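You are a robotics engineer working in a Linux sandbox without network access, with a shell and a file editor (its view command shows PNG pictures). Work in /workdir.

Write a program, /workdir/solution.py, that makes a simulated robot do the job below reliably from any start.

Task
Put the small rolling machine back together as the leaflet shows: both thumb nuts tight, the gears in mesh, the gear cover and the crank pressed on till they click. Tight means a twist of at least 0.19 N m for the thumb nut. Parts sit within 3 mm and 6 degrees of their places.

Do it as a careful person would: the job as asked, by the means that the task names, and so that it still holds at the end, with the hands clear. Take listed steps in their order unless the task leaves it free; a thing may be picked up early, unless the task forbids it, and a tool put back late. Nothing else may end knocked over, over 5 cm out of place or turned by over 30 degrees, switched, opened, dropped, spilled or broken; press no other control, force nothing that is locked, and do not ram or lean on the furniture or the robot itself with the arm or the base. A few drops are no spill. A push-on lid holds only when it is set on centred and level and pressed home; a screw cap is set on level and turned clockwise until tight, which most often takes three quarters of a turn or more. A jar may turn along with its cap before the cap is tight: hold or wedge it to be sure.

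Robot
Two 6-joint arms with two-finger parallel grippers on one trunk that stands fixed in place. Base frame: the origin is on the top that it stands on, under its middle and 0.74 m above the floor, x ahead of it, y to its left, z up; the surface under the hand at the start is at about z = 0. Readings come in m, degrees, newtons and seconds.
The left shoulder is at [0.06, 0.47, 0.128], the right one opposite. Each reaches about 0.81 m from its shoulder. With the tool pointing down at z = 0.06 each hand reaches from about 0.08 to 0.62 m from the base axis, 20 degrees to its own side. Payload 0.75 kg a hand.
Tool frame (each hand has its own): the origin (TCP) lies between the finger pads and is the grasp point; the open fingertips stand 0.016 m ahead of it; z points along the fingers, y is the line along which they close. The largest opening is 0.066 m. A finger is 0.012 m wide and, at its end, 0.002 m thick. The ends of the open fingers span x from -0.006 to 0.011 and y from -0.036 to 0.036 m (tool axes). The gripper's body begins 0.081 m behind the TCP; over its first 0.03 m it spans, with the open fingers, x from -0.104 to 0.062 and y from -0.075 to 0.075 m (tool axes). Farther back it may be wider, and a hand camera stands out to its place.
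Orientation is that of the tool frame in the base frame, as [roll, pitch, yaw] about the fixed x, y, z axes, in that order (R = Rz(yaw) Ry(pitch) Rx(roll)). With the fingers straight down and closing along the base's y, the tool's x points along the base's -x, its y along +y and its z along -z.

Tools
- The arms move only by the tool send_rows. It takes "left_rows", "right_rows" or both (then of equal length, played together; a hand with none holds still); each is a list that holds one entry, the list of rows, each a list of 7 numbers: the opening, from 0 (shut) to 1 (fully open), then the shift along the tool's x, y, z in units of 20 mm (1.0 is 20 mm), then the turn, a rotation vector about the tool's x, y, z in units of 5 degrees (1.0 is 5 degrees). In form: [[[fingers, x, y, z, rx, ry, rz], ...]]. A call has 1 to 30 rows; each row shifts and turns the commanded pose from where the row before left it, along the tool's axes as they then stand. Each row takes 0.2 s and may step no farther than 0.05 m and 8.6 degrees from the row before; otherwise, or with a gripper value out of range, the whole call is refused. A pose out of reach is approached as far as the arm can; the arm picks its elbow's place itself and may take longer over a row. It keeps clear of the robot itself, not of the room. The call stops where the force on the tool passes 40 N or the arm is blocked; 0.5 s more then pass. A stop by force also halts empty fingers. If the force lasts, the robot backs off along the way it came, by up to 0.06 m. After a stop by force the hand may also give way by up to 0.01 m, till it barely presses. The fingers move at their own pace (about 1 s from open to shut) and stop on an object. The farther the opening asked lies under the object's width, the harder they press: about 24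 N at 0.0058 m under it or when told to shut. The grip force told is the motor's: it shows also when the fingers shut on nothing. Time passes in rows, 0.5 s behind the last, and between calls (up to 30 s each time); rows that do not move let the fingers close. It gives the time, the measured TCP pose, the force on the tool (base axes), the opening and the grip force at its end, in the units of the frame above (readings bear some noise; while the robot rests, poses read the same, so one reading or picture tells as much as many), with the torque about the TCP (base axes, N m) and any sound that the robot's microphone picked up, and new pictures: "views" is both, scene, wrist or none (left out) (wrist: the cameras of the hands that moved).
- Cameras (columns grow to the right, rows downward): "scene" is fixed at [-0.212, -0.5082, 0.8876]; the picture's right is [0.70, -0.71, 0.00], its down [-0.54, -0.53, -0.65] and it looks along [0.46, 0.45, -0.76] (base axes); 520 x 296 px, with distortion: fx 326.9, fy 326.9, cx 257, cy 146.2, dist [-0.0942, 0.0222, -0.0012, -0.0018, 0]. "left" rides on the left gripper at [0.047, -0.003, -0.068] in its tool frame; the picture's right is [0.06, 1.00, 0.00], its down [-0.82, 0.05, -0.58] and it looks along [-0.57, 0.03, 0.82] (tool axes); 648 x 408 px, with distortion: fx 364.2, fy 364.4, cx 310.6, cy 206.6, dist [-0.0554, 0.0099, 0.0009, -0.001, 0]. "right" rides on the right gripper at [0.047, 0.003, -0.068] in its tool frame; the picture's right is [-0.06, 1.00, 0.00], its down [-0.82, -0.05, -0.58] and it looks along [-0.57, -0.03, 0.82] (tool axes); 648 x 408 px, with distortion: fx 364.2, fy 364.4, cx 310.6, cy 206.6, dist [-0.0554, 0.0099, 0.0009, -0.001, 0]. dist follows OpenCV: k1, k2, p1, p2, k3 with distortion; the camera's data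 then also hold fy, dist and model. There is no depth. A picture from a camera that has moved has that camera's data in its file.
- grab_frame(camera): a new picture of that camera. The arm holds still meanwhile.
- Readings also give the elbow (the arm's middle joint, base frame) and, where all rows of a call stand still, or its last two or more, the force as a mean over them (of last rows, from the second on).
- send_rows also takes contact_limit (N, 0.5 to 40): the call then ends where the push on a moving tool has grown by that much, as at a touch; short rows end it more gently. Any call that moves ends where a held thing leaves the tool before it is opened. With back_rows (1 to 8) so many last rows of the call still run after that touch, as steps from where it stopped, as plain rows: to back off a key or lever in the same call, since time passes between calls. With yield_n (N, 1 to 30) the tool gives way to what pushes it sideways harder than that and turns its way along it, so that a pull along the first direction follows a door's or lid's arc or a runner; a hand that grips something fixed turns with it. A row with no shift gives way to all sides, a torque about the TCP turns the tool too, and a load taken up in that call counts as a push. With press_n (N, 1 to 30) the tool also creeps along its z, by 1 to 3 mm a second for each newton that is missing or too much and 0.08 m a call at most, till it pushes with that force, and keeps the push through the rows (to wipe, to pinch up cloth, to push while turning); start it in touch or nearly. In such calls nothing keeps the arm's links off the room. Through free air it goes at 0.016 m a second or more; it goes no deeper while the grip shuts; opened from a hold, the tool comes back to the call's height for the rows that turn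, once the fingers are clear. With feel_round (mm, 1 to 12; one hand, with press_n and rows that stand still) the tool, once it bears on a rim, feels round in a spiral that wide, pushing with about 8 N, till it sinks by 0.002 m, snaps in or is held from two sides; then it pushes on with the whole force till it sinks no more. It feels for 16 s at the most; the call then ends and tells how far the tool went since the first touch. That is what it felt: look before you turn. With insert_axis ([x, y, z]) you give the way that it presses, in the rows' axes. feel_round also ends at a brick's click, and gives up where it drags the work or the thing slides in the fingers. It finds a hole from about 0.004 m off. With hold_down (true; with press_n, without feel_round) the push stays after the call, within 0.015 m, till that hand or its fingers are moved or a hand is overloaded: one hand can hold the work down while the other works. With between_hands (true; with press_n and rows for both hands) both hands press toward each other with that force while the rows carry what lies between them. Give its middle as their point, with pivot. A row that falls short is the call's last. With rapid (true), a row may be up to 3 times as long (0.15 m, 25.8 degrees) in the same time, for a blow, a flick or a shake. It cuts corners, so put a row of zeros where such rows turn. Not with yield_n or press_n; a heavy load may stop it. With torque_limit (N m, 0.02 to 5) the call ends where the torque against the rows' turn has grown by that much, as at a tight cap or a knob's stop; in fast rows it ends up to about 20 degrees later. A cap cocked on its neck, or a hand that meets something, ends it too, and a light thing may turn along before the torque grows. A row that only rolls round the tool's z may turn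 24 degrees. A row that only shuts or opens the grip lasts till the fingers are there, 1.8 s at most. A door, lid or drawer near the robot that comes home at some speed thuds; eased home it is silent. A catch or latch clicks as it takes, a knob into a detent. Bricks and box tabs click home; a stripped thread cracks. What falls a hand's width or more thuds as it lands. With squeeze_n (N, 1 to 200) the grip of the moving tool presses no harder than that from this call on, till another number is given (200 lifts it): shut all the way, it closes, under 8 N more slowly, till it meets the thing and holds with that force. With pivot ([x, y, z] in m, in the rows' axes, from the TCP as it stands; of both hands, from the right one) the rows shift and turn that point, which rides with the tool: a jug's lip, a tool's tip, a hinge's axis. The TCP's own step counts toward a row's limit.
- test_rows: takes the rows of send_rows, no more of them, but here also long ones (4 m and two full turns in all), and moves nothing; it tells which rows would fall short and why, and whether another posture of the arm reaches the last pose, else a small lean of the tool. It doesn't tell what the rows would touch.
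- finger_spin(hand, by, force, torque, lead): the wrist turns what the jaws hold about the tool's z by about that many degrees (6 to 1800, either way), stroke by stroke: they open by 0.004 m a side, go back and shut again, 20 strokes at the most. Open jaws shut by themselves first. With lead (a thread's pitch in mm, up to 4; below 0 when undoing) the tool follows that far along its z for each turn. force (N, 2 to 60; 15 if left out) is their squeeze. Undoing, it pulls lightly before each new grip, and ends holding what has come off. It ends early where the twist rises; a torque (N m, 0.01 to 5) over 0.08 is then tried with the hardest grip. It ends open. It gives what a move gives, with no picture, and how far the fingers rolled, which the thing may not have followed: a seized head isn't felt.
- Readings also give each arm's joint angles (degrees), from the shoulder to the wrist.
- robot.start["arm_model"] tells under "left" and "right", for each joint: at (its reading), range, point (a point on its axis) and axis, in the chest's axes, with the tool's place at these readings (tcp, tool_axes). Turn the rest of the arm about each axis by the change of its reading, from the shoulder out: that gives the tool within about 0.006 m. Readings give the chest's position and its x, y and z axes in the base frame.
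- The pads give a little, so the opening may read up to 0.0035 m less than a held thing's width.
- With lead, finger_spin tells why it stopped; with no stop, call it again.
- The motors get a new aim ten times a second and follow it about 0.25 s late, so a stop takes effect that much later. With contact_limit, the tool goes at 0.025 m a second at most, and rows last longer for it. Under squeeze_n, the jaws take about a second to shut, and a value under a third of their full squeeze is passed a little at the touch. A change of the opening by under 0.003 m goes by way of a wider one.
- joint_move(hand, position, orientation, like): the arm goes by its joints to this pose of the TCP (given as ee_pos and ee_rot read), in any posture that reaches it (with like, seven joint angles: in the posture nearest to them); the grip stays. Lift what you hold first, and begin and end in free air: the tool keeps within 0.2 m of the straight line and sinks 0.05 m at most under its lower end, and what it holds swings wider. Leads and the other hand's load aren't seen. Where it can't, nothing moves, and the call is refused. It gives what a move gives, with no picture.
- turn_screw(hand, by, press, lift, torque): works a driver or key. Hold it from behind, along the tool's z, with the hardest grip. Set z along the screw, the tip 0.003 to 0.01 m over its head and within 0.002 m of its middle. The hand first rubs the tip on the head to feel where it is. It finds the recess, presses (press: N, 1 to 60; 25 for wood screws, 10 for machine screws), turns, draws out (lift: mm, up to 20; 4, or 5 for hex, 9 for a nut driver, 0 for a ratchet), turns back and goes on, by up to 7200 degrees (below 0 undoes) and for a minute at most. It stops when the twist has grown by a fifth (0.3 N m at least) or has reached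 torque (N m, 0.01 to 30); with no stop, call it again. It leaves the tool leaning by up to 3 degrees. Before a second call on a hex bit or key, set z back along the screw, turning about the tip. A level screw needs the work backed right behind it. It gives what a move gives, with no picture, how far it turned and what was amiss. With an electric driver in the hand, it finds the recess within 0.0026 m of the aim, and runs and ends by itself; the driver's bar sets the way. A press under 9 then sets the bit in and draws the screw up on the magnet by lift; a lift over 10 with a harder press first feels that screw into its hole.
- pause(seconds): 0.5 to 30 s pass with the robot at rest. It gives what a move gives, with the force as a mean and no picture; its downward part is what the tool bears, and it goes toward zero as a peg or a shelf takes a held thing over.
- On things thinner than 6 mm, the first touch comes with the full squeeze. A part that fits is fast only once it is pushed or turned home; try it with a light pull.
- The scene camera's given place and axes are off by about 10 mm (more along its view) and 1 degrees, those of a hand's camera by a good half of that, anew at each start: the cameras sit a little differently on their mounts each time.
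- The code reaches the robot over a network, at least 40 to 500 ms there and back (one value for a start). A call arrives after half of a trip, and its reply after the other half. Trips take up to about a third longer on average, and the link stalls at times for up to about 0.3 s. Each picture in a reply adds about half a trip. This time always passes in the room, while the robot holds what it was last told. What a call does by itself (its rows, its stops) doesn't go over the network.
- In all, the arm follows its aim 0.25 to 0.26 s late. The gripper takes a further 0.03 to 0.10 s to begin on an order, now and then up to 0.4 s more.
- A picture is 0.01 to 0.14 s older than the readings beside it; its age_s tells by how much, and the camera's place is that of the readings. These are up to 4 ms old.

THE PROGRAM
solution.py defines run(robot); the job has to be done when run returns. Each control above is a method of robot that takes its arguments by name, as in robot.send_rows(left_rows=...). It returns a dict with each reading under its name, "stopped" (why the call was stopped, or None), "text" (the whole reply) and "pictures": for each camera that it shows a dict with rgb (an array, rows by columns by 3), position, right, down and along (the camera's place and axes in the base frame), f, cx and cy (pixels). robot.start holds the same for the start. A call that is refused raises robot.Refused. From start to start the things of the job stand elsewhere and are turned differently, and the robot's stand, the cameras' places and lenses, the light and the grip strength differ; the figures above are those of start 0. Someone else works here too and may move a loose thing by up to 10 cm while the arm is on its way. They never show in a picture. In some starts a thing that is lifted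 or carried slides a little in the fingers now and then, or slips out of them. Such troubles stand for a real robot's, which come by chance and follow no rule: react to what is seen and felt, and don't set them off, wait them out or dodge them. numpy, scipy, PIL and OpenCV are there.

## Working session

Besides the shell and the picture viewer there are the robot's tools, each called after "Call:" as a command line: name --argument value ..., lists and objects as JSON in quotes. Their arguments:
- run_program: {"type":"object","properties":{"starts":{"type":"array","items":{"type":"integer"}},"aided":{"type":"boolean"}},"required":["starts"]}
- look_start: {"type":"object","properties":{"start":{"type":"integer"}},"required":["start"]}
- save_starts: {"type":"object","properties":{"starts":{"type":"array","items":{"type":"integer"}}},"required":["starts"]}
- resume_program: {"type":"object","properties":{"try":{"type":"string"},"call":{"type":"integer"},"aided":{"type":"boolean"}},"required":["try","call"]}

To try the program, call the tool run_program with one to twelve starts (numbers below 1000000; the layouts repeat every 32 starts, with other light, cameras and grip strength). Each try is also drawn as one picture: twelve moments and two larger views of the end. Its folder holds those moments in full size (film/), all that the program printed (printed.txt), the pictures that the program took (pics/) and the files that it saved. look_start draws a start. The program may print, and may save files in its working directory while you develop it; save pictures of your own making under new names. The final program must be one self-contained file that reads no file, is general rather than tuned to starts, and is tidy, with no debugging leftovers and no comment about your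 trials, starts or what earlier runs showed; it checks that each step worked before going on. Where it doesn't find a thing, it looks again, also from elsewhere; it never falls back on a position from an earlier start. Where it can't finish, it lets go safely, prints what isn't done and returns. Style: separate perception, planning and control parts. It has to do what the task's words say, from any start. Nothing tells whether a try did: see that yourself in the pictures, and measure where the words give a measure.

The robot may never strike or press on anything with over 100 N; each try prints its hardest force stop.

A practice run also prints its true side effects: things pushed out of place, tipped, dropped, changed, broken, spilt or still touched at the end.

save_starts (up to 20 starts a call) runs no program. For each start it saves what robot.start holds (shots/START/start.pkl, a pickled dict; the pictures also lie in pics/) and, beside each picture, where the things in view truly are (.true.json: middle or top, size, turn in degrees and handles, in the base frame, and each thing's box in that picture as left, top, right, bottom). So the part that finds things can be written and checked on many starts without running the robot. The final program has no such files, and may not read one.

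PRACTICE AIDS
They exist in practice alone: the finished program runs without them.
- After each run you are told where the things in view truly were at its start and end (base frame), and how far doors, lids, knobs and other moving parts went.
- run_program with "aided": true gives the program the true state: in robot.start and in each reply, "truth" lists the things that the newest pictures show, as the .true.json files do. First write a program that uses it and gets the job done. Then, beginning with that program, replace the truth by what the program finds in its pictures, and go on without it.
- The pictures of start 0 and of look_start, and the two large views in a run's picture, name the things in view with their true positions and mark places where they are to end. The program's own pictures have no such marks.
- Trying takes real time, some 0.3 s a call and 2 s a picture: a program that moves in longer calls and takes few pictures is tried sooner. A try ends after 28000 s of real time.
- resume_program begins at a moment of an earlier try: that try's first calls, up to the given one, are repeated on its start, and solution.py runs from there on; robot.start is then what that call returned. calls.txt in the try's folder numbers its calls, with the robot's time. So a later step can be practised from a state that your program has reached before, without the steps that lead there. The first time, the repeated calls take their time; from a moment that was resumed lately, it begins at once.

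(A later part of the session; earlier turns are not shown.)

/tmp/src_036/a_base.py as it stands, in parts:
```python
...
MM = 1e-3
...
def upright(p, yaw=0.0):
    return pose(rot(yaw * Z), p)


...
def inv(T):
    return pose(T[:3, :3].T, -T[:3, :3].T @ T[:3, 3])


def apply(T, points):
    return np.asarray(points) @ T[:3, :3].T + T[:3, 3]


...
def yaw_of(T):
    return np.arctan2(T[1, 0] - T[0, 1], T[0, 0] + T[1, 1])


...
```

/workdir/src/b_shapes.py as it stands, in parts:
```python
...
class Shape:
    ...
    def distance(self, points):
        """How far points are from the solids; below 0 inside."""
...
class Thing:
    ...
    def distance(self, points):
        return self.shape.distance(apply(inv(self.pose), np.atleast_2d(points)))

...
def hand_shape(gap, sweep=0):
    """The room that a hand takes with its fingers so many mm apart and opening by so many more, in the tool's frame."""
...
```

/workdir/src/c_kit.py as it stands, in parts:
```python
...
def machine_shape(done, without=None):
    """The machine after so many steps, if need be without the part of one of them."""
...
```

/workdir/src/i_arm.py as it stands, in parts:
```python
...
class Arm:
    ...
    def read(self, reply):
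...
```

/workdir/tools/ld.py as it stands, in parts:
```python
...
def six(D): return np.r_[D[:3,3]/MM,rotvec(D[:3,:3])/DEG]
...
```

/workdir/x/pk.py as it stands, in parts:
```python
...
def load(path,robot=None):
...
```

```bash
cd /workdir; cat src/l_fit.py src/m_job.py; cat x/dev.py x/e10.py x/pk.py x/e13.py; cat tools/build.py tools/sm.py
```

```text
# ---------------------------------------------------------------------------
# Control: setting a part into the machine
# ---------------------------------------------------------------------------

def machine_spread(machine, across, up, lean, turn):
    return spread_about([0, 0, machine.shape.points[:, 2].mean()], across, across, up, lean, lean, turn)


def see_machine(bench, picture, hiding):
    """Correct the machine's pose by a picture; tells whether it shows the machine there."""
    machine, others = bench.machine, hiding + bench.near(bench.machine)
    middle = machine.shape.points.mean(0)
    level = upright([*apply(machine.pose, middle)[:2], middle[2]], yaw_of(machine.pose)) @ pose(p=-middle)
    fit = track(picture, machine.shape, level, machine_spread(machine, 1, 0.7, 0.2, 0.4),
                machine_spread(machine, 5, 1, 0.3, 3), others)
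    if fit.support > 0.55 and fit.count > 30:
        machine.pose = fit.pose
        return True
    return False


def see_fitted(picture, machine, step, yaw):
    """How a part stands off its place, as a pose in the place's frame; None if the picture does not show it."""
    place, shape = machine.pose @ step.place(yaw), step.shape
    guesses = [place @ pose(rot(lean * DEG * Y)) for lean in ((-4, -2, 0, 2, 4) if shape is WIPER else (0,))]
    fit = max((locate(picture, shape, guess, rest_spread(shape, guess, 0.8, 4, 1), [machine]) for guess in guesses),
              key=lambda fit: fit.evidence)
    say("CHECK", shape.name, "%.2f" % fit.support, six(inv(place) @ fit.pose), fit.count)  #dev
    return inv(place) @ fit.pose if fit.support > 0.5 and fit.count > 15 else None


class Fitting:
    """Takes the part that an arm holds down through the gates of its step; heights are in mm."""

    TRIALS = [(r * np.cos(a), r * np.sin(a), turn) for r, a, turn in
              zip(np.sqrt(np.linspace(-0.6, 7, 40).clip(0)), np.arange(40) * 2.4, itertools.cycle((0, 0, 1, -1, 0)))]

    def __init__(self, crew, arm, step, yaw):
        self.crew, self.bench, self.arm, self.step, self.yaw = crew, crew.bench, arm, step, yaw
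        self.top, self.snaps = step.rest + step.rise / MM, arm.snaps

    def tool_at(self, height, x=0, y=0, turn=0):
        turn *= {GEAR: 4, PLATE: 0.3}.get(self.step.shape, 1) * DEG
        place = upright(np.array([self.step.x + x, y, height]) * MM, self.yaw + turn)
        return self.bench.machine.pose @ place @ inv(self.arm.load.pose)

    @property
    def height(self):
        return apply(inv(self.bench.machine.pose), self.arm.held.pose[:3, 3])[2] / MM

    def tell(self, *words):  #dev
        say("  ", *words, six(inv(self.bench.machine.pose @ upright((self.step.x * MM, 0, 0), self.yaw)) @ self.arm.held.pose), self.arm.force)  #dev

    def run(self):
        """Set the part in; where that fails, it is lifted out of the machine again."""
        self.inspect()
        try:
            for gate in self.step.gates:
                self.pass_gate(gate)
            self.press_home()
        except Trouble:
            if self.arm.load:
                self.lift_out()
            raise

    def lift_out(self):
        self.arm.move(shift(z=max(self.top - self.height, 0) * MM) @ self.arm.tool, pace=0.006, free=False)

    def see(self):
        picture = self.arm.picture()
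        self.arm.see_load(picture, [self.bench.machine])
        return see_machine(self.bench, picture, [self.arm.held])

    def inspect(self):
        """Measure part and machine in one picture from a lookout, and hover over the place."""
        crew, arm, step, machine = self.crew, self.arm, self.step, self.bench.machine
        options = place_options(crew.space(arm, hand=hand_on(step.shape)), step.shape, inv(arm.load.pose),
                                Berth(machine.pose @ step.place(self.yaw), step.rise))
        if options:
            self.yaw = yaw_of(inv(machine.pose) @ options[0][1])
        elif not is_tall(step.shape):
            raise Trouble("the %s cannot be set in as it is held" % step.shape.name)
        lookouts = plan_inspection(crew.space(arm), arm.preview, machine, machine_spread(machine, 4, 1, 0.3, 1.5),
                                   np.array([step.x, 0, step.gates[-1]]) * MM, self.tool_at(self.top))
        for lookout, rise in itertools.islice(lookouts, 4):
            crew.go(arm, arm.joints_for(lookout))
            if self.see():
                arm.move(shift(z=rise) @ self.tool_at(self.top))
                arm.move(self.tool_at(self.top))
                return
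        crew.find_machine()
        raise Trouble("the machine is not where it was")

    def look_again(self, gate, n):
        """Before a new try at a gate: the part may have given way in the fingers."""
        if gate == self.step.gates[0] and n % (4 if is_tall(self.step.shape) else 8) == 0:
            self.lift_out()
            self.inspect()
        elif not is_tall(self.step.shape):
            self.hover(gate + 3, (0, 0, 0), False, 0)
            self.see()

    def hover(self, height, trial, free, tries):
        T = self.tool_at(height, *trial)
        self.descend(height + 12)
        self.arm.move(T, pace=0.005, free=free)
        self.arm.settle(T, 0.6 * MM, 1.5 * MM, point=self.arm.load.pose[:3, 3], tries=tries, free=free)

    def descend(self, height):
        """Go down a stretch on which nothing should be in the way."""
        while self.height > height + 4:
            goal = max(height, self.height - 20)
            self.arm.move(self.tool_at(goal), pace=0.006, free=False)
            if self.height > goal + 7:
                raise Trouble("the %s is stuck on its way down" % self.step.shape.name)
            if goal == height:
                break

    def pass_gate(self, gate):
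        """Peck lightly at a gate, a little to all sides if need be, until the part goes through."""
        free, through = gate == self.step.gates[0], max(gate - 3, self.step.rest + 2.3)
        for n, trial in enumerate(self.TRIALS):
            if n:
                self.look_again(gate, n)
            self.hover(gate + 3, trial, free, 5 if free else 2)
            self.tell("hover")  #dev
            self.arm.move(self.tool_at(gate - 3.5, *trial), pace=0.003, free=False)
            self.tell("PECK", gate, n)  #dev
            if self.height < gate - 1.2 or self.arm.force[2] < 3:
                self.arm.move(self.tool_at(gate - 6.5, *trial), pace=0.003, free=False)
                self.tell("on")  #dev
                if self.height < through:
                    return
        raise Trouble("the %s does not go in" % self.step.shape.name)

    def press_home(self):
        arm, step = self.arm, self.step
        self.descend(step.rest + 8)
        for depth in (3, 6, 9, 13, 17, 22):
            arm.move(self.tool_at(step.rest - depth), pace=0.003, free=False)
            self.tell("seat", depth)  #dev
            if arm.snaps > self.snaps if step.shape in (COVER, CRANK) else self.height < step.rest + 2 or depth > 6:
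                break
        else:
            if self.height > step.rest:
                raise Trouble("the %s does not click home" % step.shape.name)
        arm.move(self.tool_at(self.height + 0.5), free=False)


class NutDriver:
    """Turns a nut down its thread, stroke by stroke, and tightens it."""

    OPENING, SEATED, TIGHT = 0.031, 0.15, 0.25

    def __init__(self, crew, nut):
        self.crew, self.bench, self.nut = crew, crew.bench, nut
        plans = [(*plan_stroke(crew.space(arm, nut, hand=hand_shape(24, 7)), nut.pose), arm) for arm in crew.arms]
        _, self.grips, self.arm = min(plans, key=lambda plan: plan[0])
        say("stroke plans", ["%.1f" % plan[0] for plan in plans], self.grips and (len(self.grips), 180 - lean_of(self.grips[0]) / DEG))  #dev
        if self.grips is None:
            raise Trouble("no arm can turn the thumb nut")

    def run(self):
        arm = self.arm
        arm.set_fingers(self.OPENING + 5 * MM)
        above = shift(z=0.03) @ self.nut.pose @ self.grips[0]
        self.crew.go(arm, arm.joints_for(above))
        self.see(4)
        arm.move(self.nut.pose @ self.grips[0])
        turned, seated = 0, False
        while turned < 14 * 360 * DEG:
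            self.grasp()
            if seated and self.tighten():
                break
            seated, angle = self.turn(self.grips, self.SEATED)
            turned += max(angle, 120 * DEG * seated)
            self.return_to_start()
        else:
            raise Trouble("the thumb nut does not get tight")
        self.return_to_start()
        arm.move(shift(z=0.03) @ arm.tool)

    def see(self, across):
        nut = self.nut
        fit = locate(self.arm.picture(), NUT, nut.pose, rest_spread(NUT, nut.pose, across, 1, 0.1), [self.bench.machine])
        if fit.support > 0.5:
            place = np.r_[fit.pose[:2, 3], np.clip(fit.pose[2, 3], PLATE_TOP * MM, (PLATE_TOP + THREAD) * MM)]
            nut.pose = pose(nut.pose[:3, :3], place)
            say("   nut at", fit.pose[:3, 3] / MM)  #dev

    def grasp(self):
        self.see(1.5)
        self.arm.settle(self.nut.pose @ self.grips[0], 0.8 * MM, 1.0 * MM, 2 * DEG, PAD * Z, 4)
        self.arm.set_fingers(0)
        if abs(self.arm.opening - HANDLING[NUT].width * MM) > 3.5 * MM:
            raise Trouble("the fingers do not find the thumb nut")

    def turn(self, grips, torque):
        """Turn through these grips; gives whether the twist rose by so much, and the angle."""
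        arm, before = self.arm, self.arm.tool
        stopped = arm.follow([arm.joints_for(self.nut.pose @ grip) for grip in grips[1:]], free=False, torque_limit=torque)
        angle = -yaw_of(arm.tool @ inv(before)) % (2 * np.pi)
        say("  stroke %.0f" % (angle / DEG), stopped, arm.torque, arm.force, arm.opening)  #dev
        return bool(stopped) and "torque" in stopped, angle if angle < 350 * DEG else 0

    def tighten(self):
        """Turn slowly until the twist is well over what is asked; tells whether it got there."""
        grips = [upright((0, 0, 0), -2.5 * DEG * k) @ self.grips[0] for k in range(24)]
        reached, _ = self.turn(grips, self.TIGHT)
        if not reached and self.arm.torque[2] < self.TIGHT:
            self.return_to_start()
            self.grasp()
            return False
        return True

    def return_to_start(self):
        arm = self.arm
        arm.set_fingers(self.OPENING)
        joints = [arm.joints_for(self.nut.pose @ grip) for grip in self.grips]
        here = np.argmin([travel(q, arm.q) for q in joints])
        arm.follow(joints[here::-1])


def nudge_wiper(crew, step):
    """Push a wiper that leans outward in its slot upright with the shut fingertips."""
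    machine, side = crew.bench.machine, np.sign(step.x)
    plans = [(*plan_nudge(crew.space(arm, hand=hand_shape(0)), machine.pose, side), arm) for arm in crew.arms]
    _, poses, arm = min(plans, key=lambda plan: plan[0])
    if poses is None:
        raise Trouble("no arm can reach the wiper that leans")
    arm.set_fingers(0)
    crew.go(arm, arm.joints_for(poses[0]))
    before = machine.pose
    see_machine(crew.bench, arm.picture(), [])
    outside, beside, pushed = (machine.pose @ inv(before) @ T for T in poses)
    near = blend(beside, outside, 0.25)
    arm.move(near)
    arm.settle(near, 0.7 * MM, 2 * MM, DEG)
    for T in (beside, pushed, pushed, beside):
        arm.move(T, pace=0.002)
        say("NOTE nudge" if T is pushed else "  nudge", arm.side, apply(inv(machine.pose) @ arm.tool, [4 * MM, 0, 16 * MM]) / MM, arm.force)  #dev
    arm.move(outside)


# ---------------------------------------------------------------------------
# Control: the steps of the leaflet
# ---------------------------------------------------------------------------

class Job:
    def __init__(self, robot):
        self.crew = Crew(robot)
        self.bench, self.fetcher = self.crew.bench, Fetcher(self.crew)
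        self.done, self.gear_turn = 0, 0.0

    def run(self):
        Survey(self.crew).run()
        self.assemble()

    def assemble(self):
        for step in STEPS[self.done:]:
            keep(self, "step %d %s" % (self.done, step.shape.name))  #dev
            self.do(step)
            self.done += 1
            self.bench.machine.shape = machine_shape(self.done)
            if step.shape is WIPER:
                self.straighten(step)
        keep(self, "step 15 wipers")  #dev
        for step in STEPS:
            if step.shape is WIPER:
                self.straighten(step)

    def goal(self, step):
        return Berth(self.bench.machine.pose @ step.place(self.yaw_for(step)), step.rise)

    def yaw_for(self, step):
        """A part's turn in the machine; the second gear's teeth go between those of the first."""
        return TOOTH / 2 - self.gear_turn if step.shape is GEAR and step.x < 0 else 0.0

    def do(self, step):
        for _ in range(6):
            try:
                part = self.set_in(step)
            except Dropped as drop:
                say("DROPPED", step.shape.name, drop.part.middle / MM)  #dev
                self.fetcher.find_again(step.shape, drop.part.middle)
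                continue
            if part and self.sits(step, part):
                if step.shape is NUT:
                    NutDriver(self.crew, part).run()
                self.bench.parts.remove(part)
                return
        raise Trouble("the %s does not sit in its place" % step.shape.name)

    def set_in(self, step):
        """Fetch a part, set it into the machine and let go of it; gives the part, or None if it was put back."""
        twins = [self.goal(later) for later in STEPS[self.done + 1:] if later.shape is step.shape]
        arm = self.fetcher.fetch(step.shape, self.goal(step), twins[0] if twins else None)
        for _ in range(3):
            try:
                Fitting(self.crew, arm, step, self.yaw_for(step)).run()
                break
            except Dropped:
                raise
            except Trouble:
                say("NOTE", short_trace())  #dev
                continue
        else:
            self.fetcher.put_down(arm, self.fetcher.source)
            return None
        part = arm.let_go()
        self.bench.parts.append(part)
        arm.move(shift(z=max(clearing(step.shape), step.rise if step.rise < 0.06 else 0)) @ arm.tool)
        return part

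    def measure(self, step, yaw):
        """How a part stands off its place, from a look across the machine; None if it is not seen there."""
        crew, machine, arm = self.crew, self.bench.machine, self.crew.active
        arm.set_fingers(FULL_OPENING)
        across = wrap(yaw_of(machine.pose) + np.pi / 2 - yaw_to(arm.chain.shoulder - machine.middle), np.pi)
        for bearing in across + np.array([0, np.pi, 0.7, -0.7]):
            middle = Thing(step.shape, machine.pose @ step.place(yaw)).middle
            picture = crew.look(arm, middle, 0.24 if is_tall(step.shape) else 0.18, bearing, 0.7)
            if picture and see_machine(self.bench, picture, []):
                off = see_fitted(picture, Thing(machine_shape(self.done, step), machine.pose), step, yaw)
                if off is not None:
                    return off
        return None

    def sits(self, step, part):
        """Look whether a part sits in its place, and note where it is."""
        shape, machine = step.shape, self.bench.machine
        yaw = yaw_of(inv(machine.pose) @ part.pose)
        off = self.measure(step, yaw)
        if off is None:
            return not self.lies_about(part)
        part.pose = machine.pose @ step.place(yaw) @ off
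        if shape is GEAR and step.x > 0:
            self.gear_turn = yaw + yaw_of(off)
        return off[2, 3] < (2.5 if shape is PLATE else 4) * MM and (shape is not CRANK or abs(yaw + yaw_of(off)) < 4 * DEG)

    def lies_about(self, part):
        """Whether a part that was felt to go home but is not seen there lies on the table; it is then entered there."""
        try:
            part.pose = self.crew.look_for(part.shape, part.middle, self.bench.things(part), most=6).pose
        except Trouble:
            return False
        return True

    def straighten(self, step):
        """A wiper can stay leaning outward in its slot; it is then pushed upright."""
        for _ in range(4):
            off = self.measure(step, 0.0)
            if off is None or np.sign(step.x) * apply(off, WIPER.bounds.mean(0))[0] < 2 * MM:
                return
            nudge_wiper(self.crew, step)
        raise Trouble("a wiper does not stay upright")

    def stand_clear(self):
        """Put back what a hand still holds, and move it away from the machine."""
        for arm in self.crew.arms:
            if arm.load:
                self.fetcher.put_down(arm, self.fetcher.source)
        if self.crew.active:
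            self.crew.park(self.crew.active)


def run(robot):
    job = Job(robot)
    for stage in (job.run, job.stand_clear):
        try:
            stage()
        except Exception as trouble:
            left = [step.shape.name for step in STEPS[job.done:]]
            print("Stopped: %s. Not fitted: %s." % (trouble, ", ".join(left) or "nothing"))
import time,os,traceback
cv2.setNumThreads(1)
np.set_printoptions(precision=2,suppress=True,linewidth=220)
LOGF=open('log.txt','w');T0=time.time();TAP=[None];SHOTS=[];VERB=[0]
def say(*a): print(TAP[0].n if TAP[0] else 0,*a,file=LOGF,flush=True)
class Tap:
    def __init__(s,robot): s.r=robot;s.start=robot.start;s.Refused=robot.Refused;s.n=0;s.truth=list(robot.start.get('truth',[]));TAP[0]=s;s.clock=0
    def __getattr__(s,k):
        f=getattr(s.r,k)
        def g(**kw):
            d=f(**kw);s.n+=1;s.clock=d.get('clock',s.clock)
            if d.get('truth'): s.truth=d['truth']
            extra=[l for l in d['text'].split('\n') if not l.startswith(('clock','left_','right_','chest','left joints','right joints','stops so far','hardest press'))]
            if extra: say('   #',k,' | '.join(extra)[:400])
            return d
        return g
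def six(D): return np.r_[D[:3,3]/MM,rotvec(D[:3,:3])/DEG]
_send=Arm.send
def send(s,aims,*a,**k):
    q0=s.q;c0=s.aim;r=_send(s,aims,*a,**k)
    if VERB[0]: say('    ',s.side[0],len(aims),'daim',(aims[-1]-c0)/DEG,'dq',(s.q-q0)/DEG,'lead',(s.aim-s.q)/DEG,'p',s.tool[:3,3]/MM,'F',s.force)
    return r
Arm.send=send
_picture=Arm.picture
def picture(s):
    p=_picture(s);d=s.reply['pictures'][s.side];p.shot=dict(i=len(SHOTS),data={k:v for k,v in d.items() if k!='rgb'},jpg=cv2.imencode('.jpg',p.rgb,[1,96,cv2.IMWRITE_JPEG_SAMPLING_FACTOR,cv2.IMWRITE_JPEG_SAMPLING_FACTOR_444])[1],q=s.q,side=s.side,pose=p.pose,tool=s.tool,opening=s.opening,n=s.robot.n,truth=s.robot.truth,fits=[],tag='');SHOTS.append(p.shot);return p
Arm.picture=picture
_locate=locate;QUIET=('sightings','<genexpr>','fit_mount')
def locate(p,shape,guess,spread,others=()):
    f=_locate(p,shape,guess,spread,others);who=sys._getframe(1).f_code.co_name
    if who=='track': return f
    if hasattr(p,'shot') and who not in QUIET:
        p.shot['fits'].append((key(shape),guess,f.pose,spread,[(key(t.shape),t.pose) for t in others]));p.shot['tag']=who
        say('   loc',p.shot['i'],who,key(shape),round(f.support,2),f.count,six(inv(guess)@f.pose).round(1))
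    return f
import sys
def keep(obj,name):
    dump((obj,TAP[0].n,TAP[0].truth),f'state_{TAP[0].n}.gz');say('STATE',name,'clock %.0f wall %.0f cpu %.0f'%(TAP[0].clock,time.time()-T0,time.process_time()))
def finish():
    import resource;pickle.dump(SHOTS,open('shots.pkl','wb'));say('END clock %.0f wall %.0f cpu %.0f MB %.0f'%(TAP[0].clock,time.time()-T0,time.process_time(),resource.getrusage(0).ru_maxrss/1024))
def true_pose(t): return upright([*t['centre'][:2],t['foot_top_z'][0]],t['yaw']*DEG)@shift(-.0327*(t['name']=='crank'))
_track=track
def track(p,shape,guess,tight,wide,others=()):
    f=_track(p,shape,guess,tight,wide,others);who=sys._getframe(1).f_code.co_name
    if hasattr(p,'shot'):
        p.shot['fits'].append((key(shape),guess,f.pose,(tight,wide),[(key(t.shape),t.pose) for t in others]));p.shot['tag']=who
        say('   trk',p.shot['i'],who,key(shape),round(f.support,2),f.count,six(inv(guess)@f.pose).round(1))
    return f
def short_trace():
    e=sys.exc_info();return repr(e[1])+' @ '+' < '.join('%s:%d'%(f.name,f.lineno) for f in traceback.extract_tb(e[2])[::-1])
def run(robot):
    if RESUME:
        job,n,truth=load(RESUME,Tap(robot));TAP[0].n=n
        for a in job.crew.arms: a.read(robot.start)
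    else: job=Job(Tap(robot))
    try:
        job.assemble() if RESUME else job.run()
        say('RESULT done')
    except Exception:
        say('RESULT failed at',job.done,short_trace());keep(job,'failed')
    try: job.stand_clear()
    except Exception: say('CLEAR',short_trace())
    finish()
RESUME=None
import pickle,io,types
def _shapes():
    d={v.name:v for v in list(globals().values()) if isinstance(v,Shape)}
    for k in range(len(STEPS)+1): machine_shape(k).key=f'machine{k}';d[f'machine{k}']=machine_shape(k)
    for k in range(len(STEPS)+1):
        for i,t in enumerate(STEPS): machine_shape(k,t).key=f'machine{k}-{i}';d[f'machine{k}-{i}']=machine_shape(k,t)
    return d
SHAPES=_shapes()
def key(sh): return getattr(sh,'key',sh.name)
class Pk(pickle.Pickler):
    def persistent_id(s,o):
        if isinstance(o,Shape): return ('shape',key(o)) if key(o) in SHAPES else ('none',0)
        if isinstance(o,type) and globals().get(o.__name__) is o and o.__module__==Shape.__module__: return ('class',o.__name__)
        if type(o).__name__=='Tap': return ('robot',0)
        if isinstance(o,Step): return ('step',[i for i,t in enumerate(STEPS) if t is o][0])
    def reducer_override(s,o):
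        if isinstance(o,Picture): return (object.__new__,(Picture,),{k:(v.astype(np.uint8) if k=='free' else v) for k,v in o.__dict__.items() if k in('size','focal','centre','lens','pose','free','joints')})
        if isinstance(o,Arm): return (object.__new__,(Arm,),o.__dict__|dict(reply={k:v for k,v in o.reply.items() if k!='pictures'}))
        return NotImplemented
def dump(o,path):
    import gzip
    with gzip.open(path,'wb',1) as f: Pk(f).dump(o)
def load(path,robot=None):
    import gzip
    class U(pickle.Unpickler):
        def persistent_load(s,p): return SHAPES[p[1]] if p[0]=='shape' else globals()[p[1]] if p[0]=='class' else robot if p[0]=='robot' else STEPS[p[1]] if p[0]=='step' else None
    o=U(gzip.open(path,'rb')).load()
    if isinstance(o[0],Job):
        o[0].fetcher.failures=dict.fromkeys(o[0].crew.arms,0)
        for a in o[0].crew.arms: a.__dict__.setdefault('aim_known',False)
    return o
def run(robot):
    job,n,truth=load('/workdir/runs/037_start9/state_164.gz',Tap(robot));TAP[0].n=n
    for a in job.crew.arms: a.read(robot.start)
    try:
        job.straighten(STEPS[2]);say('RESULT done')
    except Exception: say('RESULT failed',short_trace())
    say([(t['centre'],t.get('tilt')) for t in TAP[0].truth if 'wiper' in t['name']])
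    finish()
import sys,glob
parts=[open(f).read() for f in sorted(glob.glob('/workdir/src/*.py'))]
s=''.join(parts)
if len(sys.argv)==1: s=''.join(l for l in s.splitlines(True) if not l.rstrip().endswith('#dev'))
for extra in sys.argv[1:]: s+='\n\n'+open(f'/workdir/x/{extra}.py').read()
compile(s,'solution.py','exec');open('/workdir/solution.py','w').write(s);print(len(s.splitlines()),'lines')
# compact summary of runs: sm.py 034
import re,sys,glob
for d in sorted(glob.glob('/workdir/runs/%s*'%sys.argv[1])):
    out=[];pe={};st=0
    for l in open(d+'/log.txt'):
        w=l.split()
        if len(w)<2: continue
        def flush():
            global st
            if pe: out.append('p'+','.join('%s:%d'%kv for kv in pe.items() if kv[1]>1)) if max(pe.values())>1 else None;pe.clear()
            if st: out.append('s%d'%st);st=0
        if w[1]=='STATE' and w[2]=='step': flush();out.append('|'+w[3])
        elif w[1]=='PECK': pe[w[2]]=pe.get(w[2],0)+1
        elif w[1]=='stroke' and w[2]!='plans': st+=1
        elif w[1]=='pick': flush();out.append(w[2][0].upper()+('' if w[w.index('tilt')+1] in('0','-0') else w[w.index('tilt')+1]))
        elif w[1] in('MISSING','DROPPED','FOUND','CLEAR','NOTE'): flush();out.append(w[1]+'@'+w[0] if w[1]!='NOTE' else '<'+' '.join(w[2:])+'@'+w[0]+'>')
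        elif w[1]=='CHECK':
            n=[float(x) for x in re.findall(r'-?\d+\.\d*',l)]
            if n[0]<.6 or abs(n[3])>1.5: flush();out.append('chk(%.2f,%.1f)'%(n[0],n[3]))
        elif w[1]=='#' and ('stopped' in l or 'leant' in l or 'thud' in l or 'reach' in l) and 'torque grew' not in l: flush();out.append('#'+('thud' if 'thud' in l else 'leant' if 'leant' in l else 'reach' if 'reach' in l else 'stop')+'@'+w[0])
        elif w[1]=='RESULT': flush();out.append('=> '+' '.join(w[2:])[:200])
        elif w[1]=='END': out.append(' '.join([w[0]]+w[2:]))
    print(d.split('/')[-1],' '.join(out))
```

```bash
cd /workdir; python tools/sm.py 040; awk '$1>=185 && $1<=275' runs/040_start46/log.txt | cut -c1-190
```

```text
040_start32 |0 L |1 L |2 L9 |3 L-9 p26:2 |4 L9 |5 L |6 L18 p140:2 |7 L9 p142:14 |8 R L9 |9 L9 chk(0.86,-2.5) s18 |10 L chk(0.90,-1.7) s8 |11 L9 |12 L |13 R #stop@782 DROPPED@782 FOUND@789 L |14 L p183:2 |15 => done 863 clock 1606 wall 1403 cpu 62 MB 465
040_start36 |0 L p26:2 |1 L |2 L-9 p26:2 chk(0.75,-2.0) |3 L-9 chk(0.98,-2.9) chk(0.95,-3.5) |4 L chk(0.93,-1.8) |5 L |6 L-9 p140:7 |7 L9 |8 L9 |9 R L9 chk(0.91,-2.7) s12 |10 R-18 chk(0.78,-2.9) s8 #stop@684 s5 |11 L |12 R L chk(0.82,-1.6) |13 L-18 |14 L |15 => done 859 clock 1455 wall 1276 cpu 54 MB 504
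040_start40 |0 L |1 L |2 L18 chk(0.99,-2.5) chk(0.99,-2.5) |3 L30 p26:3 |4 L |5 L chk(0.87,-1.9) |6 L |7 L9 |8 R L18 |9 L9 chk(0.95,-3.2) s9 |10 L-9 chk(0.90,-3.0) s9 |11 L-24 |12 R L |13 R L |14 L18 |15 => done 786 clock 1718 wall 1390 cpu 55 MB 486
040_start42 |0 L chk(0.85,2.6) |1 L |2 L |3 L-9 p26:5 |4 L9 |5 L |6 R p140:2 chk(0.96,3.5) L |7 L9 |8 R-18 |9 R chk(0.84,-1.6) s8 |10 L chk(0.83,-3.0) s8 |11 R |12 L9 |13 R |14 L |15 => done 808 clock 1604 wall 1298 cpu 52 MB 485
040_start43 |0 L |1 L |2 L-9 |3 L-9 |4 L chk(0.87,-2.0) |5 L |6 L |7 L9 chk(0.00,0.0) |8 L9 chk(0.00,0.0) |9 L chk(0.90,-1.9) s8 |10 R L9 chk(0.78,-2.7) s8 |11 L |12 R L p160:3 |13 L |14 L |15 => done 767 clock 1652 wall 1295 cpu 51 MB 489
040_start44 |0 L |1 L |2 L-9 chk(0.72,3.0) chk(0.71,2.6) |3 L p26:2 chk(0.71,1.7) |4 L |5 L9 |6 L |7 L9 |8 L9 p142:5 |9 L chk(0.92,-2.2) s8 |10 L-9 chk(0.92,-2.3) s16 |11 L chk(0.88,-1.8) |12 L chk(0.92,-1.5) |13 L18 |14 L |15 => done 770 clock 1319 wall 1213 cpu 53 MB 512
040_start45 |0 L |1 L |2 L-9 |3 L-9 p26:2 <nudge left [-36.62 10.05 75.4 ] [ 1. -3. -1.2]@193> <nudge left [-35.15 10.02 75.64] [ 0.9 -0.7 -0.8]@194> |4 L |5 L |6 L18 #thud@281 DROPPED@281 FOUND@306 => failed at 6 Trouble('no arm can bring the side plate to its place') @ choose:1928 < fetch:1909 < set_in:2342 < do:2327 < assemble:2307 < run:2302 < run:2513 307 clock 506 wall 380 cpu 28 MB 508
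040_start46 |0 L9 |1 L |2 L p26:5 |3 L9 #stop@218 p26:8 chk(0.92,-5.3) chk(0.73,1.9) |4 L |5 L |6 R9 p156:8,140:5 |7 L9 chk(0.00,0.0) chk(0.74,-7.3) |8 R-9 |9 L-18 chk(0.88,-2.3) s9 |10 R chk(0.90,-2.2) s8 |11 L <Trouble('the brass gear is stuck on its way down') @ descend:2160 < press_home:2183 < run:2105 < set_in:2345@794> |12 L9 |13 R-18 |14 L-9 |15 => done 915 clock 1539 wall 1325 cpu 51 MB 521
185    trk 46 see_machine machine2 0.89 226 [-0.6 -0.4 -0.1 -0.   0.   0.1]
185 CHECK blue wiper 0.70 [-0.11 -0.15  0.47  0.36  0.09 -1.72] 106
188    trk 47 see_machine machine3 0.9 229 [ 0.3  0.1 -0.2 -0.   0.   0. ]
188 CHECK blue wiper 0.71 [ 0.14  0.2   0.32 -0.25 -0.08 -1.61] 106
188 STATE step 3 blue wiper clock 300 wall 215 cpu 18
188 plans blue wiper ['2.6', 'inf']
191    loc 48 sees blue wiper 0.93 106 [-0.6  1.5 -0.8  0.  -0.  -0.4]
194    loc 49 sees blue wiper 0.92 81 [ 0.5  0.5  0.2 -0.   0.1  0.1]
198 pick left blue wiper tilt 9 [-0.49  0.48 -0.25  0.19 -0.04  0.25] open 0.0188 33.2 [-1.2 -0.3 -0.5]
200    trk 50 see_load blue wiper 0.88 73 [-0.4 -0.2 -0.8  0.   0.6  0.3]
200 inspection [-35.36  35.35  25.  ] cost 2.05
202    trk 51 see_load blue wiper 0.92 73 [ 0.  0. -0.  0.  0.  0.]
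202    trk 51 see_machine machine3 0.92 112 [-0.5 -0.7  0.1  0.3  0.2  0.3]
210    hover [ 1.45  0.26 35.73  0.63 -0.1  -0.28] [-1.2 -0.1 21.6]
211    PECK 26 0 [ 0.61  4.94 35.46  1.6   0.02 -0.02] [-1.3 -0.2 35.7]
217    hover [ 0.59  1.97 35.37  0.73 -0.3   0.01] [-2.2 -2.6 33.3]
218    # send_rows stopped in row 7 (left hand): the force on the tool passed its limit at 40 N (the readings are from after the stop); the commanded pose is now the measured one
218    PECK 26 1 [ 0.12  4.47 35.82  1.22 -0.19  0.03] [-0.2 -0.7  5.7]
224    hover [ 1.22  1.51 35.69  0.77 -0.36  0.99] [-1.1 -0.9 26.3]
225    PECK 26 2 [ 1.42  4.32 35.67  1.46 -0.46  0.91] [-0.2 -2.5 31. ]
231    hover [ 1.08  2.22 35.65  0.89 -0.33 -1.09] [-0.7 -4.  27.8]
232    PECK 26 3 [ 1.33  4.51 35.73  1.58 -0.43 -1.08] [-0.5 -2.  34.3]
233 inspection [-35.43  35.48  25.  ] cost 2.05
235    trk 52 see_load blue wiper 0.88 72 [-0.   0.4  0.   0.2  0.   0. ]
235    trk 52 see_machine machine3 0.88 113 [-0.2  0.5  0.3  0.4  0.2 -0. ]
243    hover [ 0.41  1.39 35.49  0.49 -0.03  0.08] [-1.5  2.8 23.5]
244    PECK 26 4 [ 4.56  7.86 36.39  2.08 -0.53 -0.42] [-1.3  0.5 35.1]
250    hover [ 0.19  2.8  35.91  0.92 -0.34 -0.25] [-2.3  3.9 26.6]
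251    PECK 26 5 [ 0.08  3.41 35.89  1.48 -0.42  0.28] [-1.7  0.1 37.2]
257    hover [ 0.04  1.59 35.67  0.89 -0.13  0.05] [ 0.7 -0.4 29.3]
258    PECK 26 6 [ 0.79  3.22 35.88  1.59 -0.43 -0.12] [-2.   1.8 34.5]
264    hover [ 0.51  1.43 35.5   0.64 -0.1   0.96] [-1.6  3.7 21.9]
265    PECK 26 7 [ 1.63  3.75 35.61  1.33 -0.39  0.98] [-1.8  1.1 34.9]
266 inspection [-35.46  35.52  25.  ] cost 2.05
268    trk 53 see_load blue wiper 0.89 72 [ 0.5  0.3 -0.2  0.1 -0.3 -0. ]
268    trk 53 see_machine machine3 0.91 112 [-0.2  0.1  0.3  0.3  0.2 -0. ]
```

```bash
cd /workdir; awk '$1>=266 && $1<=310' runs/040_start46/log.txt | cut -c1-190; ls runs/040_start46 runs/040_start46/pics | head -30; cat tools/fits.py; cat tools/ld.py
```

```text
266 inspection [-35.46  35.52  25.  ] cost 2.05
268    trk 53 see_load blue wiper 0.89 72 [ 0.5  0.3 -0.2  0.1 -0.3 -0. ]
268    trk 53 see_machine machine3 0.91 112 [-0.2  0.1  0.3  0.3  0.2 -0. ]
276    hover [-0.18  0.69 28.56  0.08 -0.17 -1.05] [ 0.8 -0.1 -1.4]
277    PECK 26 8 [-0.86 -0.02 22.84  0.09 -0.06 -1.17] [ 0.2 -3.   3.5]
278    on [-0.66 -0.27 21.54  0.29 -0.16 -1.27] [ 1.2 -1.3  0.9]
279    seat 3 [-0.45 -0.63 13.67  0.22 -0.12 -0.08] [ 0.6 -1.1 -0.1]
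285 retook aim [ 0.39 -0.41  1.   -0.55 -0.65  0.52] [ 0.33 -0.4   0.59  0.17 -0.04  0.05]
286    trk 54 see_machine machine3 0.89 200 [ 0.3  0.3  0.2  0.   0.1 -0. ]
286 CHECK blue wiper 0.92 [-5.62  0.11 -5.33 -0.54 -0.13 -1.86] 90
289    trk 55 see_machine machine4 0.86 201 [ 0.2  0.2  0.4 -0.   0.1  0. ]
289 CHECK blue wiper 0.73 [ 0.33  0.11  1.95 -0.75 -0.17  2.15] 109
289 STATE step 4 spacer tube clock 435 wall 336 cpu 20
289 plans spacer tube ['1.3', 'inf']
289 plans spacer tube ['1.4', '6.6']
289 plans spacer tube ['1.3', 'inf']
289 plans spacer tube ['1.4', 'inf']
292    loc 56 sees spacer tube 0.96 104 [-0.7  2.4 -0.9  0.   0.3  0. ]
295    loc 57 sees spacer tube 0.88 104 [-0.1 -0.2  0.5 -0.  -0.  -0. ]
298 pick left spacer tube tilt 0 [ 0.06  0.31 -0.07  0.23  0.08 -0.35] open 0.0118 33.0 [-0.7  0.5  3.3]
300    trk 58 see_load spacer tube 0.93 92 [ 0.8 -0.1  0.1  0.2 -0.2 -0. ]
300 inspection [-21.21  21.21   0.  ] cost 1.60
302    trk 59 see_load spacer tube 0.83 94 [ 0.1 -0.1 -0.1 -0.1 -0.   0. ]
302    trk 59 see_machine machine4 0.92 125 [0.1 0.3 0.2 0.2 0.1 0. ]
307    hover [ -0.43   0.44 158.22  -0.08   0.19  -0.02] [ 2.8 -4.9  1.6]
308    PECK 156 0 [  0.89  -0.36 150.75  -0.07  -0.16  -0.07] [ 1.8 -3.7  0.9]
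309    on [  0.02   0.24 148.61  -0.03   0.03  -0.05] [ 0.6 -2.9  1.7]
310    hover [  0.03   0.07 142.28   0.06  -0.01  -0.04] [ 2.2 -4.7  1.9]
runs/040_start46:
calls.txt
film
film.png
log.txt
pics
printed.txt
shots.pkl
solution.py
state_127.gz
state_188.gz
state_289.gz
state_324.gz
state_361.gz
state_479.gz
state_516.gz
state_553.gz
state_662.gz
state_69.gz
state_768.gz
state_813.gz
state_845.gz
state_879.gz
state_908.gz
state_98.gz

runs/040_start46/pics:
000_left.json
000_left.png
000_right.json
# fits.py run cols scale half idx...   (idx: n or a-b)
exec(open('/workdir/tools/ld.py').read())
S=pickle.load(open(glob.glob('/workdir/runs/'+sys.argv[1])[0]+'/shots.pkl','rb'));ims=[]
idx=[i for a in sys.argv[5:] for i in (range(int(a.split('-')[0]),int(a.split('-')[1])+1) if '-' in a else [int(a)]) if i<len(S)]
for i in idx:
    s=S[i];p=pic(s);half=int(sys.argv[4]);sc=float(sys.argv[3])
    im=draw(p,[(SHAPES[n],T,[Thing(SHAPES[a],b) for a,b in o]) for n,g,T,sp,o in s["fits"]],sc,half or None,gain=1.2)
    ims.append(label(im,f"{i} n{s['n']} {s['tag']}"))
sheet(ims,int(sys.argv[2]),'/workdir/v/a.png')
import glob,pickle,sys,time,json
exec(''.join(open(f).read() for f in sorted(glob.glob('/workdir/src/*.py'))))
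exec(open('/workdir/x/pk.py').read())
def say(*a): pass
def true_pose(t): return upright([*t['centre'][:2],t['foot_top_z'][0]],t['yaw']*DEG)@shift(-.0327*(t['name']=='crank'))
np.set_printoptions(precision=2,suppress=True,linewidth=200)
def six(D): return np.r_[D[:3,3]/MM,rotvec(D[:3,:3])/DEG]
def pic(s):
    p=Picture(s['data']|(dict(rgb=cv2.imdecode(s['jpg'],1)) if 'jpg' in s else {}));p.pose=s['pose'];p.joints=s['q'];p.mask_fingers(inv(s['tool'])@s['pose'],s['opening']);return p
def draw(p,items,sc=3,half=None,centre=None,others=(),gain=1):
    im=cv2.resize(np.clip(p.rgb[:,:,::-1].astype(float)*gain,0,255).astype(np.uint8),None,fx=sc,fy=sc,interpolation=cv2.INTER_CUBIC);allp=[]
    for k,(sh,T,*o) in enumerate(items):
        pts=visible_edges(p,sh,T,o[0] if o else others)[0]
        if not len(pts): continue
        u=p.pixels(apply(T,pts));ok=p.shows(apply(T,pts));allp.append(u[ok])
        for a in u[ok]: cv2.circle(im,tuple(((a+.5)*sc*8-4).astype(int)),8,[(0,0,255),(0,255,0),(255,0,255),(0,255,255)][k%4],-1,cv2.LINE_AA,3)
    if half:
        c=np.array(centre) if centre is not None else (np.vstack(allp).mean(0) if sum(map(len,allp)) else p.centre);c=(c*sc).astype(int);h=int(half*sc)
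        im=np.pad(im,((h,h),(h,h),(0,0)))[c[1]:c[1]+2*h,c[0]:c[0]+2*h]
    return im
def sheet(ims,cols,out):
    h=max(i.shape[0] for i in ims);w=max(i.shape[1] for i in ims);ims=[np.pad(i,((0,h-i.shape[0]),(0,w-i.shape[1]),(0,0))) for i in ims]
    while len(ims)%cols: ims.append(ims[0]*0)
    cv2.imwrite(out,np.vstack([np.hstack(ims[i:i+cols]) for i in range(0,len(ims),cols)]))
def label(im,t): im=np.ascontiguousarray(im);cv2.putText(im,t,(3,13),0,.45,(0,255,255),1);return im
def dims(build,x0,pics,T0,sig=(2,2,.2,.1,.1,.01),psig=.7,cam=(.4,.4,.4,.1,.1,.1)):
    x=np.array(x0,float);n=len(x);m=len(pics);g=np.zeros(6);c=np.zeros((m,6))
    P=np.r_[np.broadcast_to(psig,n),sigmas(*sig),np.tile(sigmas(*cam),m)]
    f=[locate(p,build(*x),T0,np.diag(sigmas(*sig))) for p in pics];T0=max(f,key=lambda a:a.support*min(a.count,60)).pose
    for it,reach in enumerate((5,4,3,3,2,2,2,1.5,1.5)):
        H=np.diag(P**-2.);b=-np.r_[x-x0,g,c.ravel()]/P**2;sh=build(*x);res=[]
        for i,p in enumerate(pics):
            T=T0@twist(g+c[i]);eye=apply(inv(T),p.pose[:3,3]);pts,tan,sg=sh.edges(eye);ok=~sh.hides(pts,eye,-.35*MM)&p.shows(apply(T,pts))
            if ok.sum()<5: continue
            u,nr,J=linearise(p,T,pts[ok],tan[ok]);off,st=p.find_edges(u,nr,sg[ok],np.full(len(u),float(reach)));A=np.zeros((len(u),len(P)))
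            for k in range(n):
                for e in(1e-3,-1e-3):
                    p2=build(*(x+np.eye(n)[k]*e)).edges(eye)[0]
                    if len(p2)==len(pts): A[:,k]=(J[:,:3]*(p2-pts)[ok]).sum(1)/e;break
            A[:,n:n+6]=J;A[:,n+6+6*i:n+12+6*i]=J;w=st**2/(st**2+14**2)/.3**2/(1+(off/(.5*reach))**2)**2
            H+=A.T@(A*w[:,None]);b+=A.T@(w*off);res.append(np.mean((abs(off)<.9)*np.minimum(st/16,1)))
        d=np.linalg.solve(H,b);x=x+d[:n];g=g+d[n:n+6];c=c+d[n+6:].reshape(m,6)
    print('x',x,'sd',np.sqrt(np.diag(np.linalg.inv(H)))[:n],'sup',np.array(res),'pose',six(T0@twist(g)))
    return build(*x),[T0@twist(g+c[i]) for i in range(m)]

def truths(S):
    T=[]
    for s in S:
        for t in s['truth']:
            if 'centre' in t and not any(u['name']==t['name'] and norm(np.subtract(u['centre'],t['centre']))<.005 for u in T): T.append(t)
    tr={}
    for t in T: tr.setdefault(t['name'],[]).append(upright([*t['centre'][:2],t['foot_top_z'][0]],t['yaw']*DEG)@shift(-.0327*(t['name']=='crank')))
    return tr
```

```bash
cd /workdir; cat > /tmp/a.py <<'E'
exec(open('/workdir/tools/ld.py').read())
job,n,tr=load('runs/040_start46/state_188.gz')
S=pickle.load(open('runs/040_start46/shots.pkl','rb'))
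s=S[52]
print([(f[0]) for f in s['fits']])
W=s['fits'][0][2];M=s['fits'][1][2]
grip=inv(W)@s['tool'];print('grip',six(grip), 'tool x in wiper',grip[:3,0],'z',grip[:3,2])
yaw=round(yaw_of(inv(M)@W)/np.pi)*np.pi;print(yaw)
for h in (45,40,35.6,30,20,14):
    T=upright(np.array([-32,0,h])*MM,yaw)@grip
    pts=machine_shape(3).skin
    d=hand_shape(20).distance(apply(inv(T),pts));k=d.argmin();print(h,d[k]/MM,pts[k]/MM,apply(inv(T),pts[k])/MM)
for i in (47,51,52,53,54,55):
    print(i,[(t['name'],np.round(apply(inv(M),t['centre'])/MM,1),t.get('tilt')) for t in S[i]['truth'] if 'roller' in t['name'] or 'wiper' in t['name']])
E
python /tmp/a.py; python tools/fits.py 040_start46 2 1 0 51-54
```

```text
['blue wiper', 'machine3']
grip [   2.06    0.14  113.59   -0.47 -171.69    0.26] tool x in wiper [-0.99  0.01  0.14] z [-0.14 -0.   -0.99]
-3.141592653589793
45 9.188142561285542 [-22.36   8.29 135.  ] [ 8.12 -8.41 25.05]
40 4.392682851177235 [-22.36   8.29 135.  ] [ 8.84 -8.43 20.1 ]
35.6 1.5550188215767007 [-22.36   8.29 135.  ] [ 9.48 -8.44 15.75]
30 1.5659400695325334 [-22.36   8.29 128.97] [ 9.42 -8.44 16.17]
20 1.619688293562012 [-22.36   8.29 122.94] [ 9.99 -8.46 12.24]
14 1.6185623745092022 [-22.36   8.29 116.92] [ 9.99 -8.46 12.27]
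47 [('long roller', array([14. ,  3. , 98.7]), 0), ('short roller', array([-10.8,   2. ,  90.6]), 0), ('blue wiper', array([ 62.4, 284.5,  64.1]), 0), ('blue wiper', array([33.5,  1.7, 73.8]), 0)]
51 [('long roller', array([14. ,  3. , 98.7]), 0), ('short roller', array([-10.8,   2. ,  90.6]), 0), ('blue wiper', array([-67.3,  37.2, 118.2]), 1), ('blue wiper', array([33.5,  1.7, 73.8]), 0)]
52 [('long roller', array([14.8,  2.4, 98.7]), 0), ('short roller', array([-11.6,   2.6,  90.6]), 0), ('blue wiper', array([-67.7,  46.3, 101.1]), 3), ('blue wiper', array([33.5,  1.7, 73.8]), 0)]
53 [('long roller', array([14.2,  1.6, 98.8]), 0), ('short roller', array([-11.4,   1.2,  90.6]), 0), ('blue wiper', array([-66.5,  42.9, 102.1]), 3), ('blue wiper', array([33.5,  1.7, 73.8]), 0)]
54 [('long roller', array([14.2,  1.6, 98.8]), 0), ('short roller', array([-11.4,   1.2,  90.6]), 0), ('blue wiper', array([-29.9,   1.6,  73.6]), 0), ('blue wiper', array([33.5,  1.7, 73.8]), 0)]
55 [('long roller', array([14.2,  1.6, 98.8]), 0), ('short roller', array([-11.4,   1.2,  90.6]), 0), ('blue wiper', array([-29.9,   1.6,  73.6]), 0), ('blue wiper', array([33.5,  1.7, 73.8]), 0)]
```

View /workdir/v/a.png

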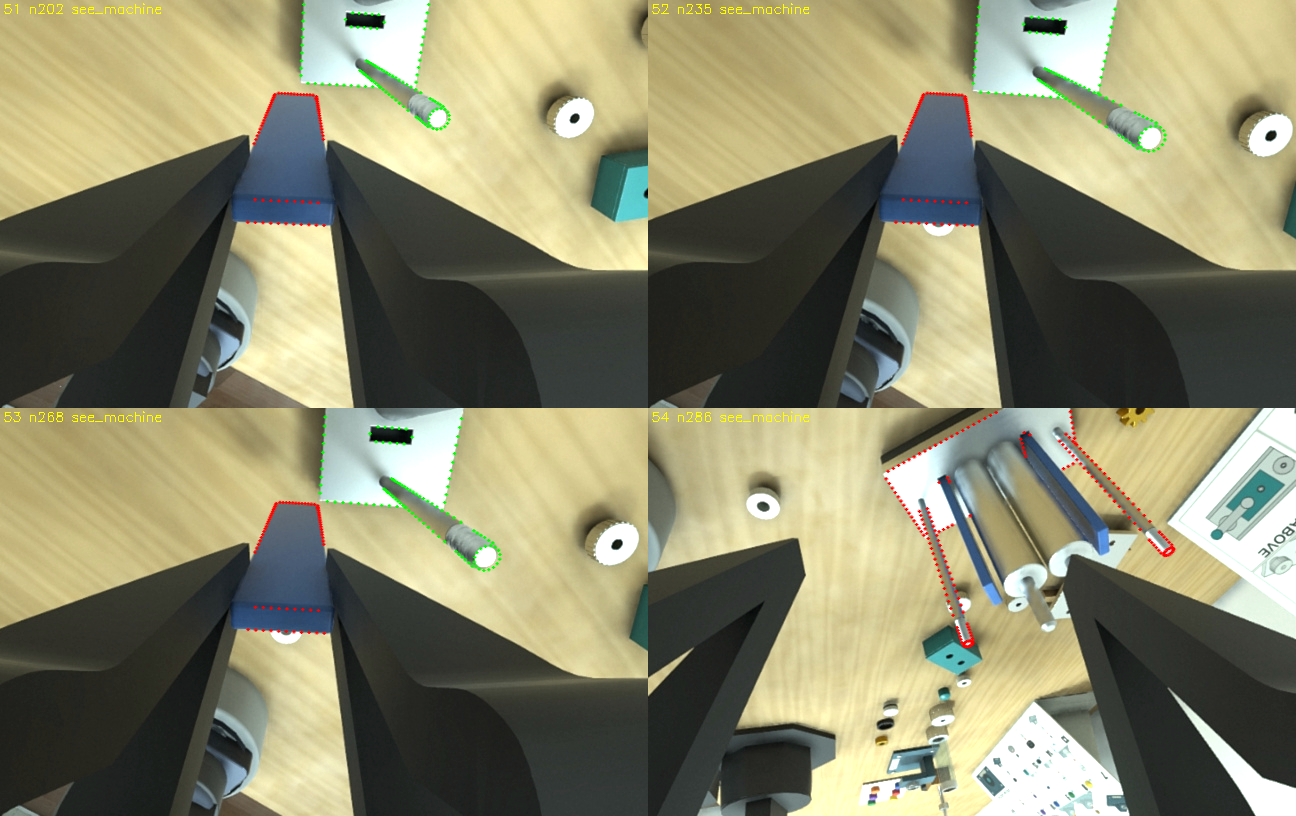

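```bash
cd /workdir; grep -h -B7 -A6 "pop" runs/040_start44/log.txt runs/040_start46/log.txt | cut -c1-170; grep -c pop runs/0[3-4]*/log.txt | grep -v ":0"
```

```text
723    trk 135 see_load gear cover 0.69 109 [ 0.2 -0.1  0.1  0.   0.2  0.2]
723    trk 135 see_machine machine13 0.92 162 [ 0.   0.2 -0.6 -0.1  0.1 -0.3]
727    hover [ -0.24   0.4  161.99  -0.05  -0.06  -0.1 ] [ 1.2 -0.1  1. ]
728    PECK 160 0 [  0.57  -0.01 157.49   0.04  -0.06   0.01] [0.8 0.6 2.1]
729    on [  0.41   0.19 154.4    0.12  -0.06   0.04] [-0.1 -0.6  0.7]
731    # send_rows heard: snap
731    seat 3 [ -0.74  -0.14 141.79   0.    -0.06   0.02] [ 0.9  2.2 12.2]
733    # send_rows heard: pop
737    trk 136 see_machine machine13 0.89 375 [ 0.5  0.5  0.1  0.1 -0.2 -0. ]
737 CHECK gear cover 1.00 [-0.17  0.03 -0.67  0.78  0.69 -0.74] 110
737 STATE step 14 crank clock 1268 wall 1167 cpu 51
737 plans crank ['0.9', 'inf']
740    loc 137 sees crank 0.65 167 [ 0.8  0.4  0.5  0.5  0.  -0.3]
743    loc 138 sees crank 0.76 158 [ 0.4 -0.8 -0.1  0.1 -0.1  0.2]
--
861    trk 138 see_machine machine13 0.86 109 [-0.8  1.1 -0.4  0.3  0.1  0.3]
868    hover [  0.17  -0.19 161.27  -0.25   0.14   0.05] [ 1.   1.4 -0.6]
869    PECK 160 0 [  1.87   1.05 160.49   0.38  -0.51  -0.1 ] [1.2 4.7 1. ]
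870    on [  1.03  -0.22 156.2    0.01  -0.29  -0.12] [1.6 4.1 1.1]
872    seat 3 [  0.98   0.11 143.61   0.37  -0.61  -0.13] [2.2 4.4 1.4]
873    # send_rows heard: snap
873    seat 6 [  1.29   0.24 142.62   0.26  -0.71  -0.06] [1.5 2.7 2. ]
875    # send_rows heard: pop
879    trk 139 see_machine machine13 0.78 308 [ 0.2 -0.8  0.1 -0.  -0.1 -0. ]
879 CHECK gear cover 0.95 [-0.01 -0.52  0.13  0.02  0.15 -1.01] 118
879 STATE step 14 crank clock 1483 wall 1281 cpu 48
879 plans crank ['1.7', 'inf']
883    loc 140 sees crank 0.83 84 [ 2.3 -0.8  1.   0.1 -0.   0.6]
886    loc 141 sees crank 0.72 76 [ 0.5  0.3 -0.  -0.  -0.  -1.1]
runs/040_start44/log.txt:1
runs/040_start46/log.txt:1
```

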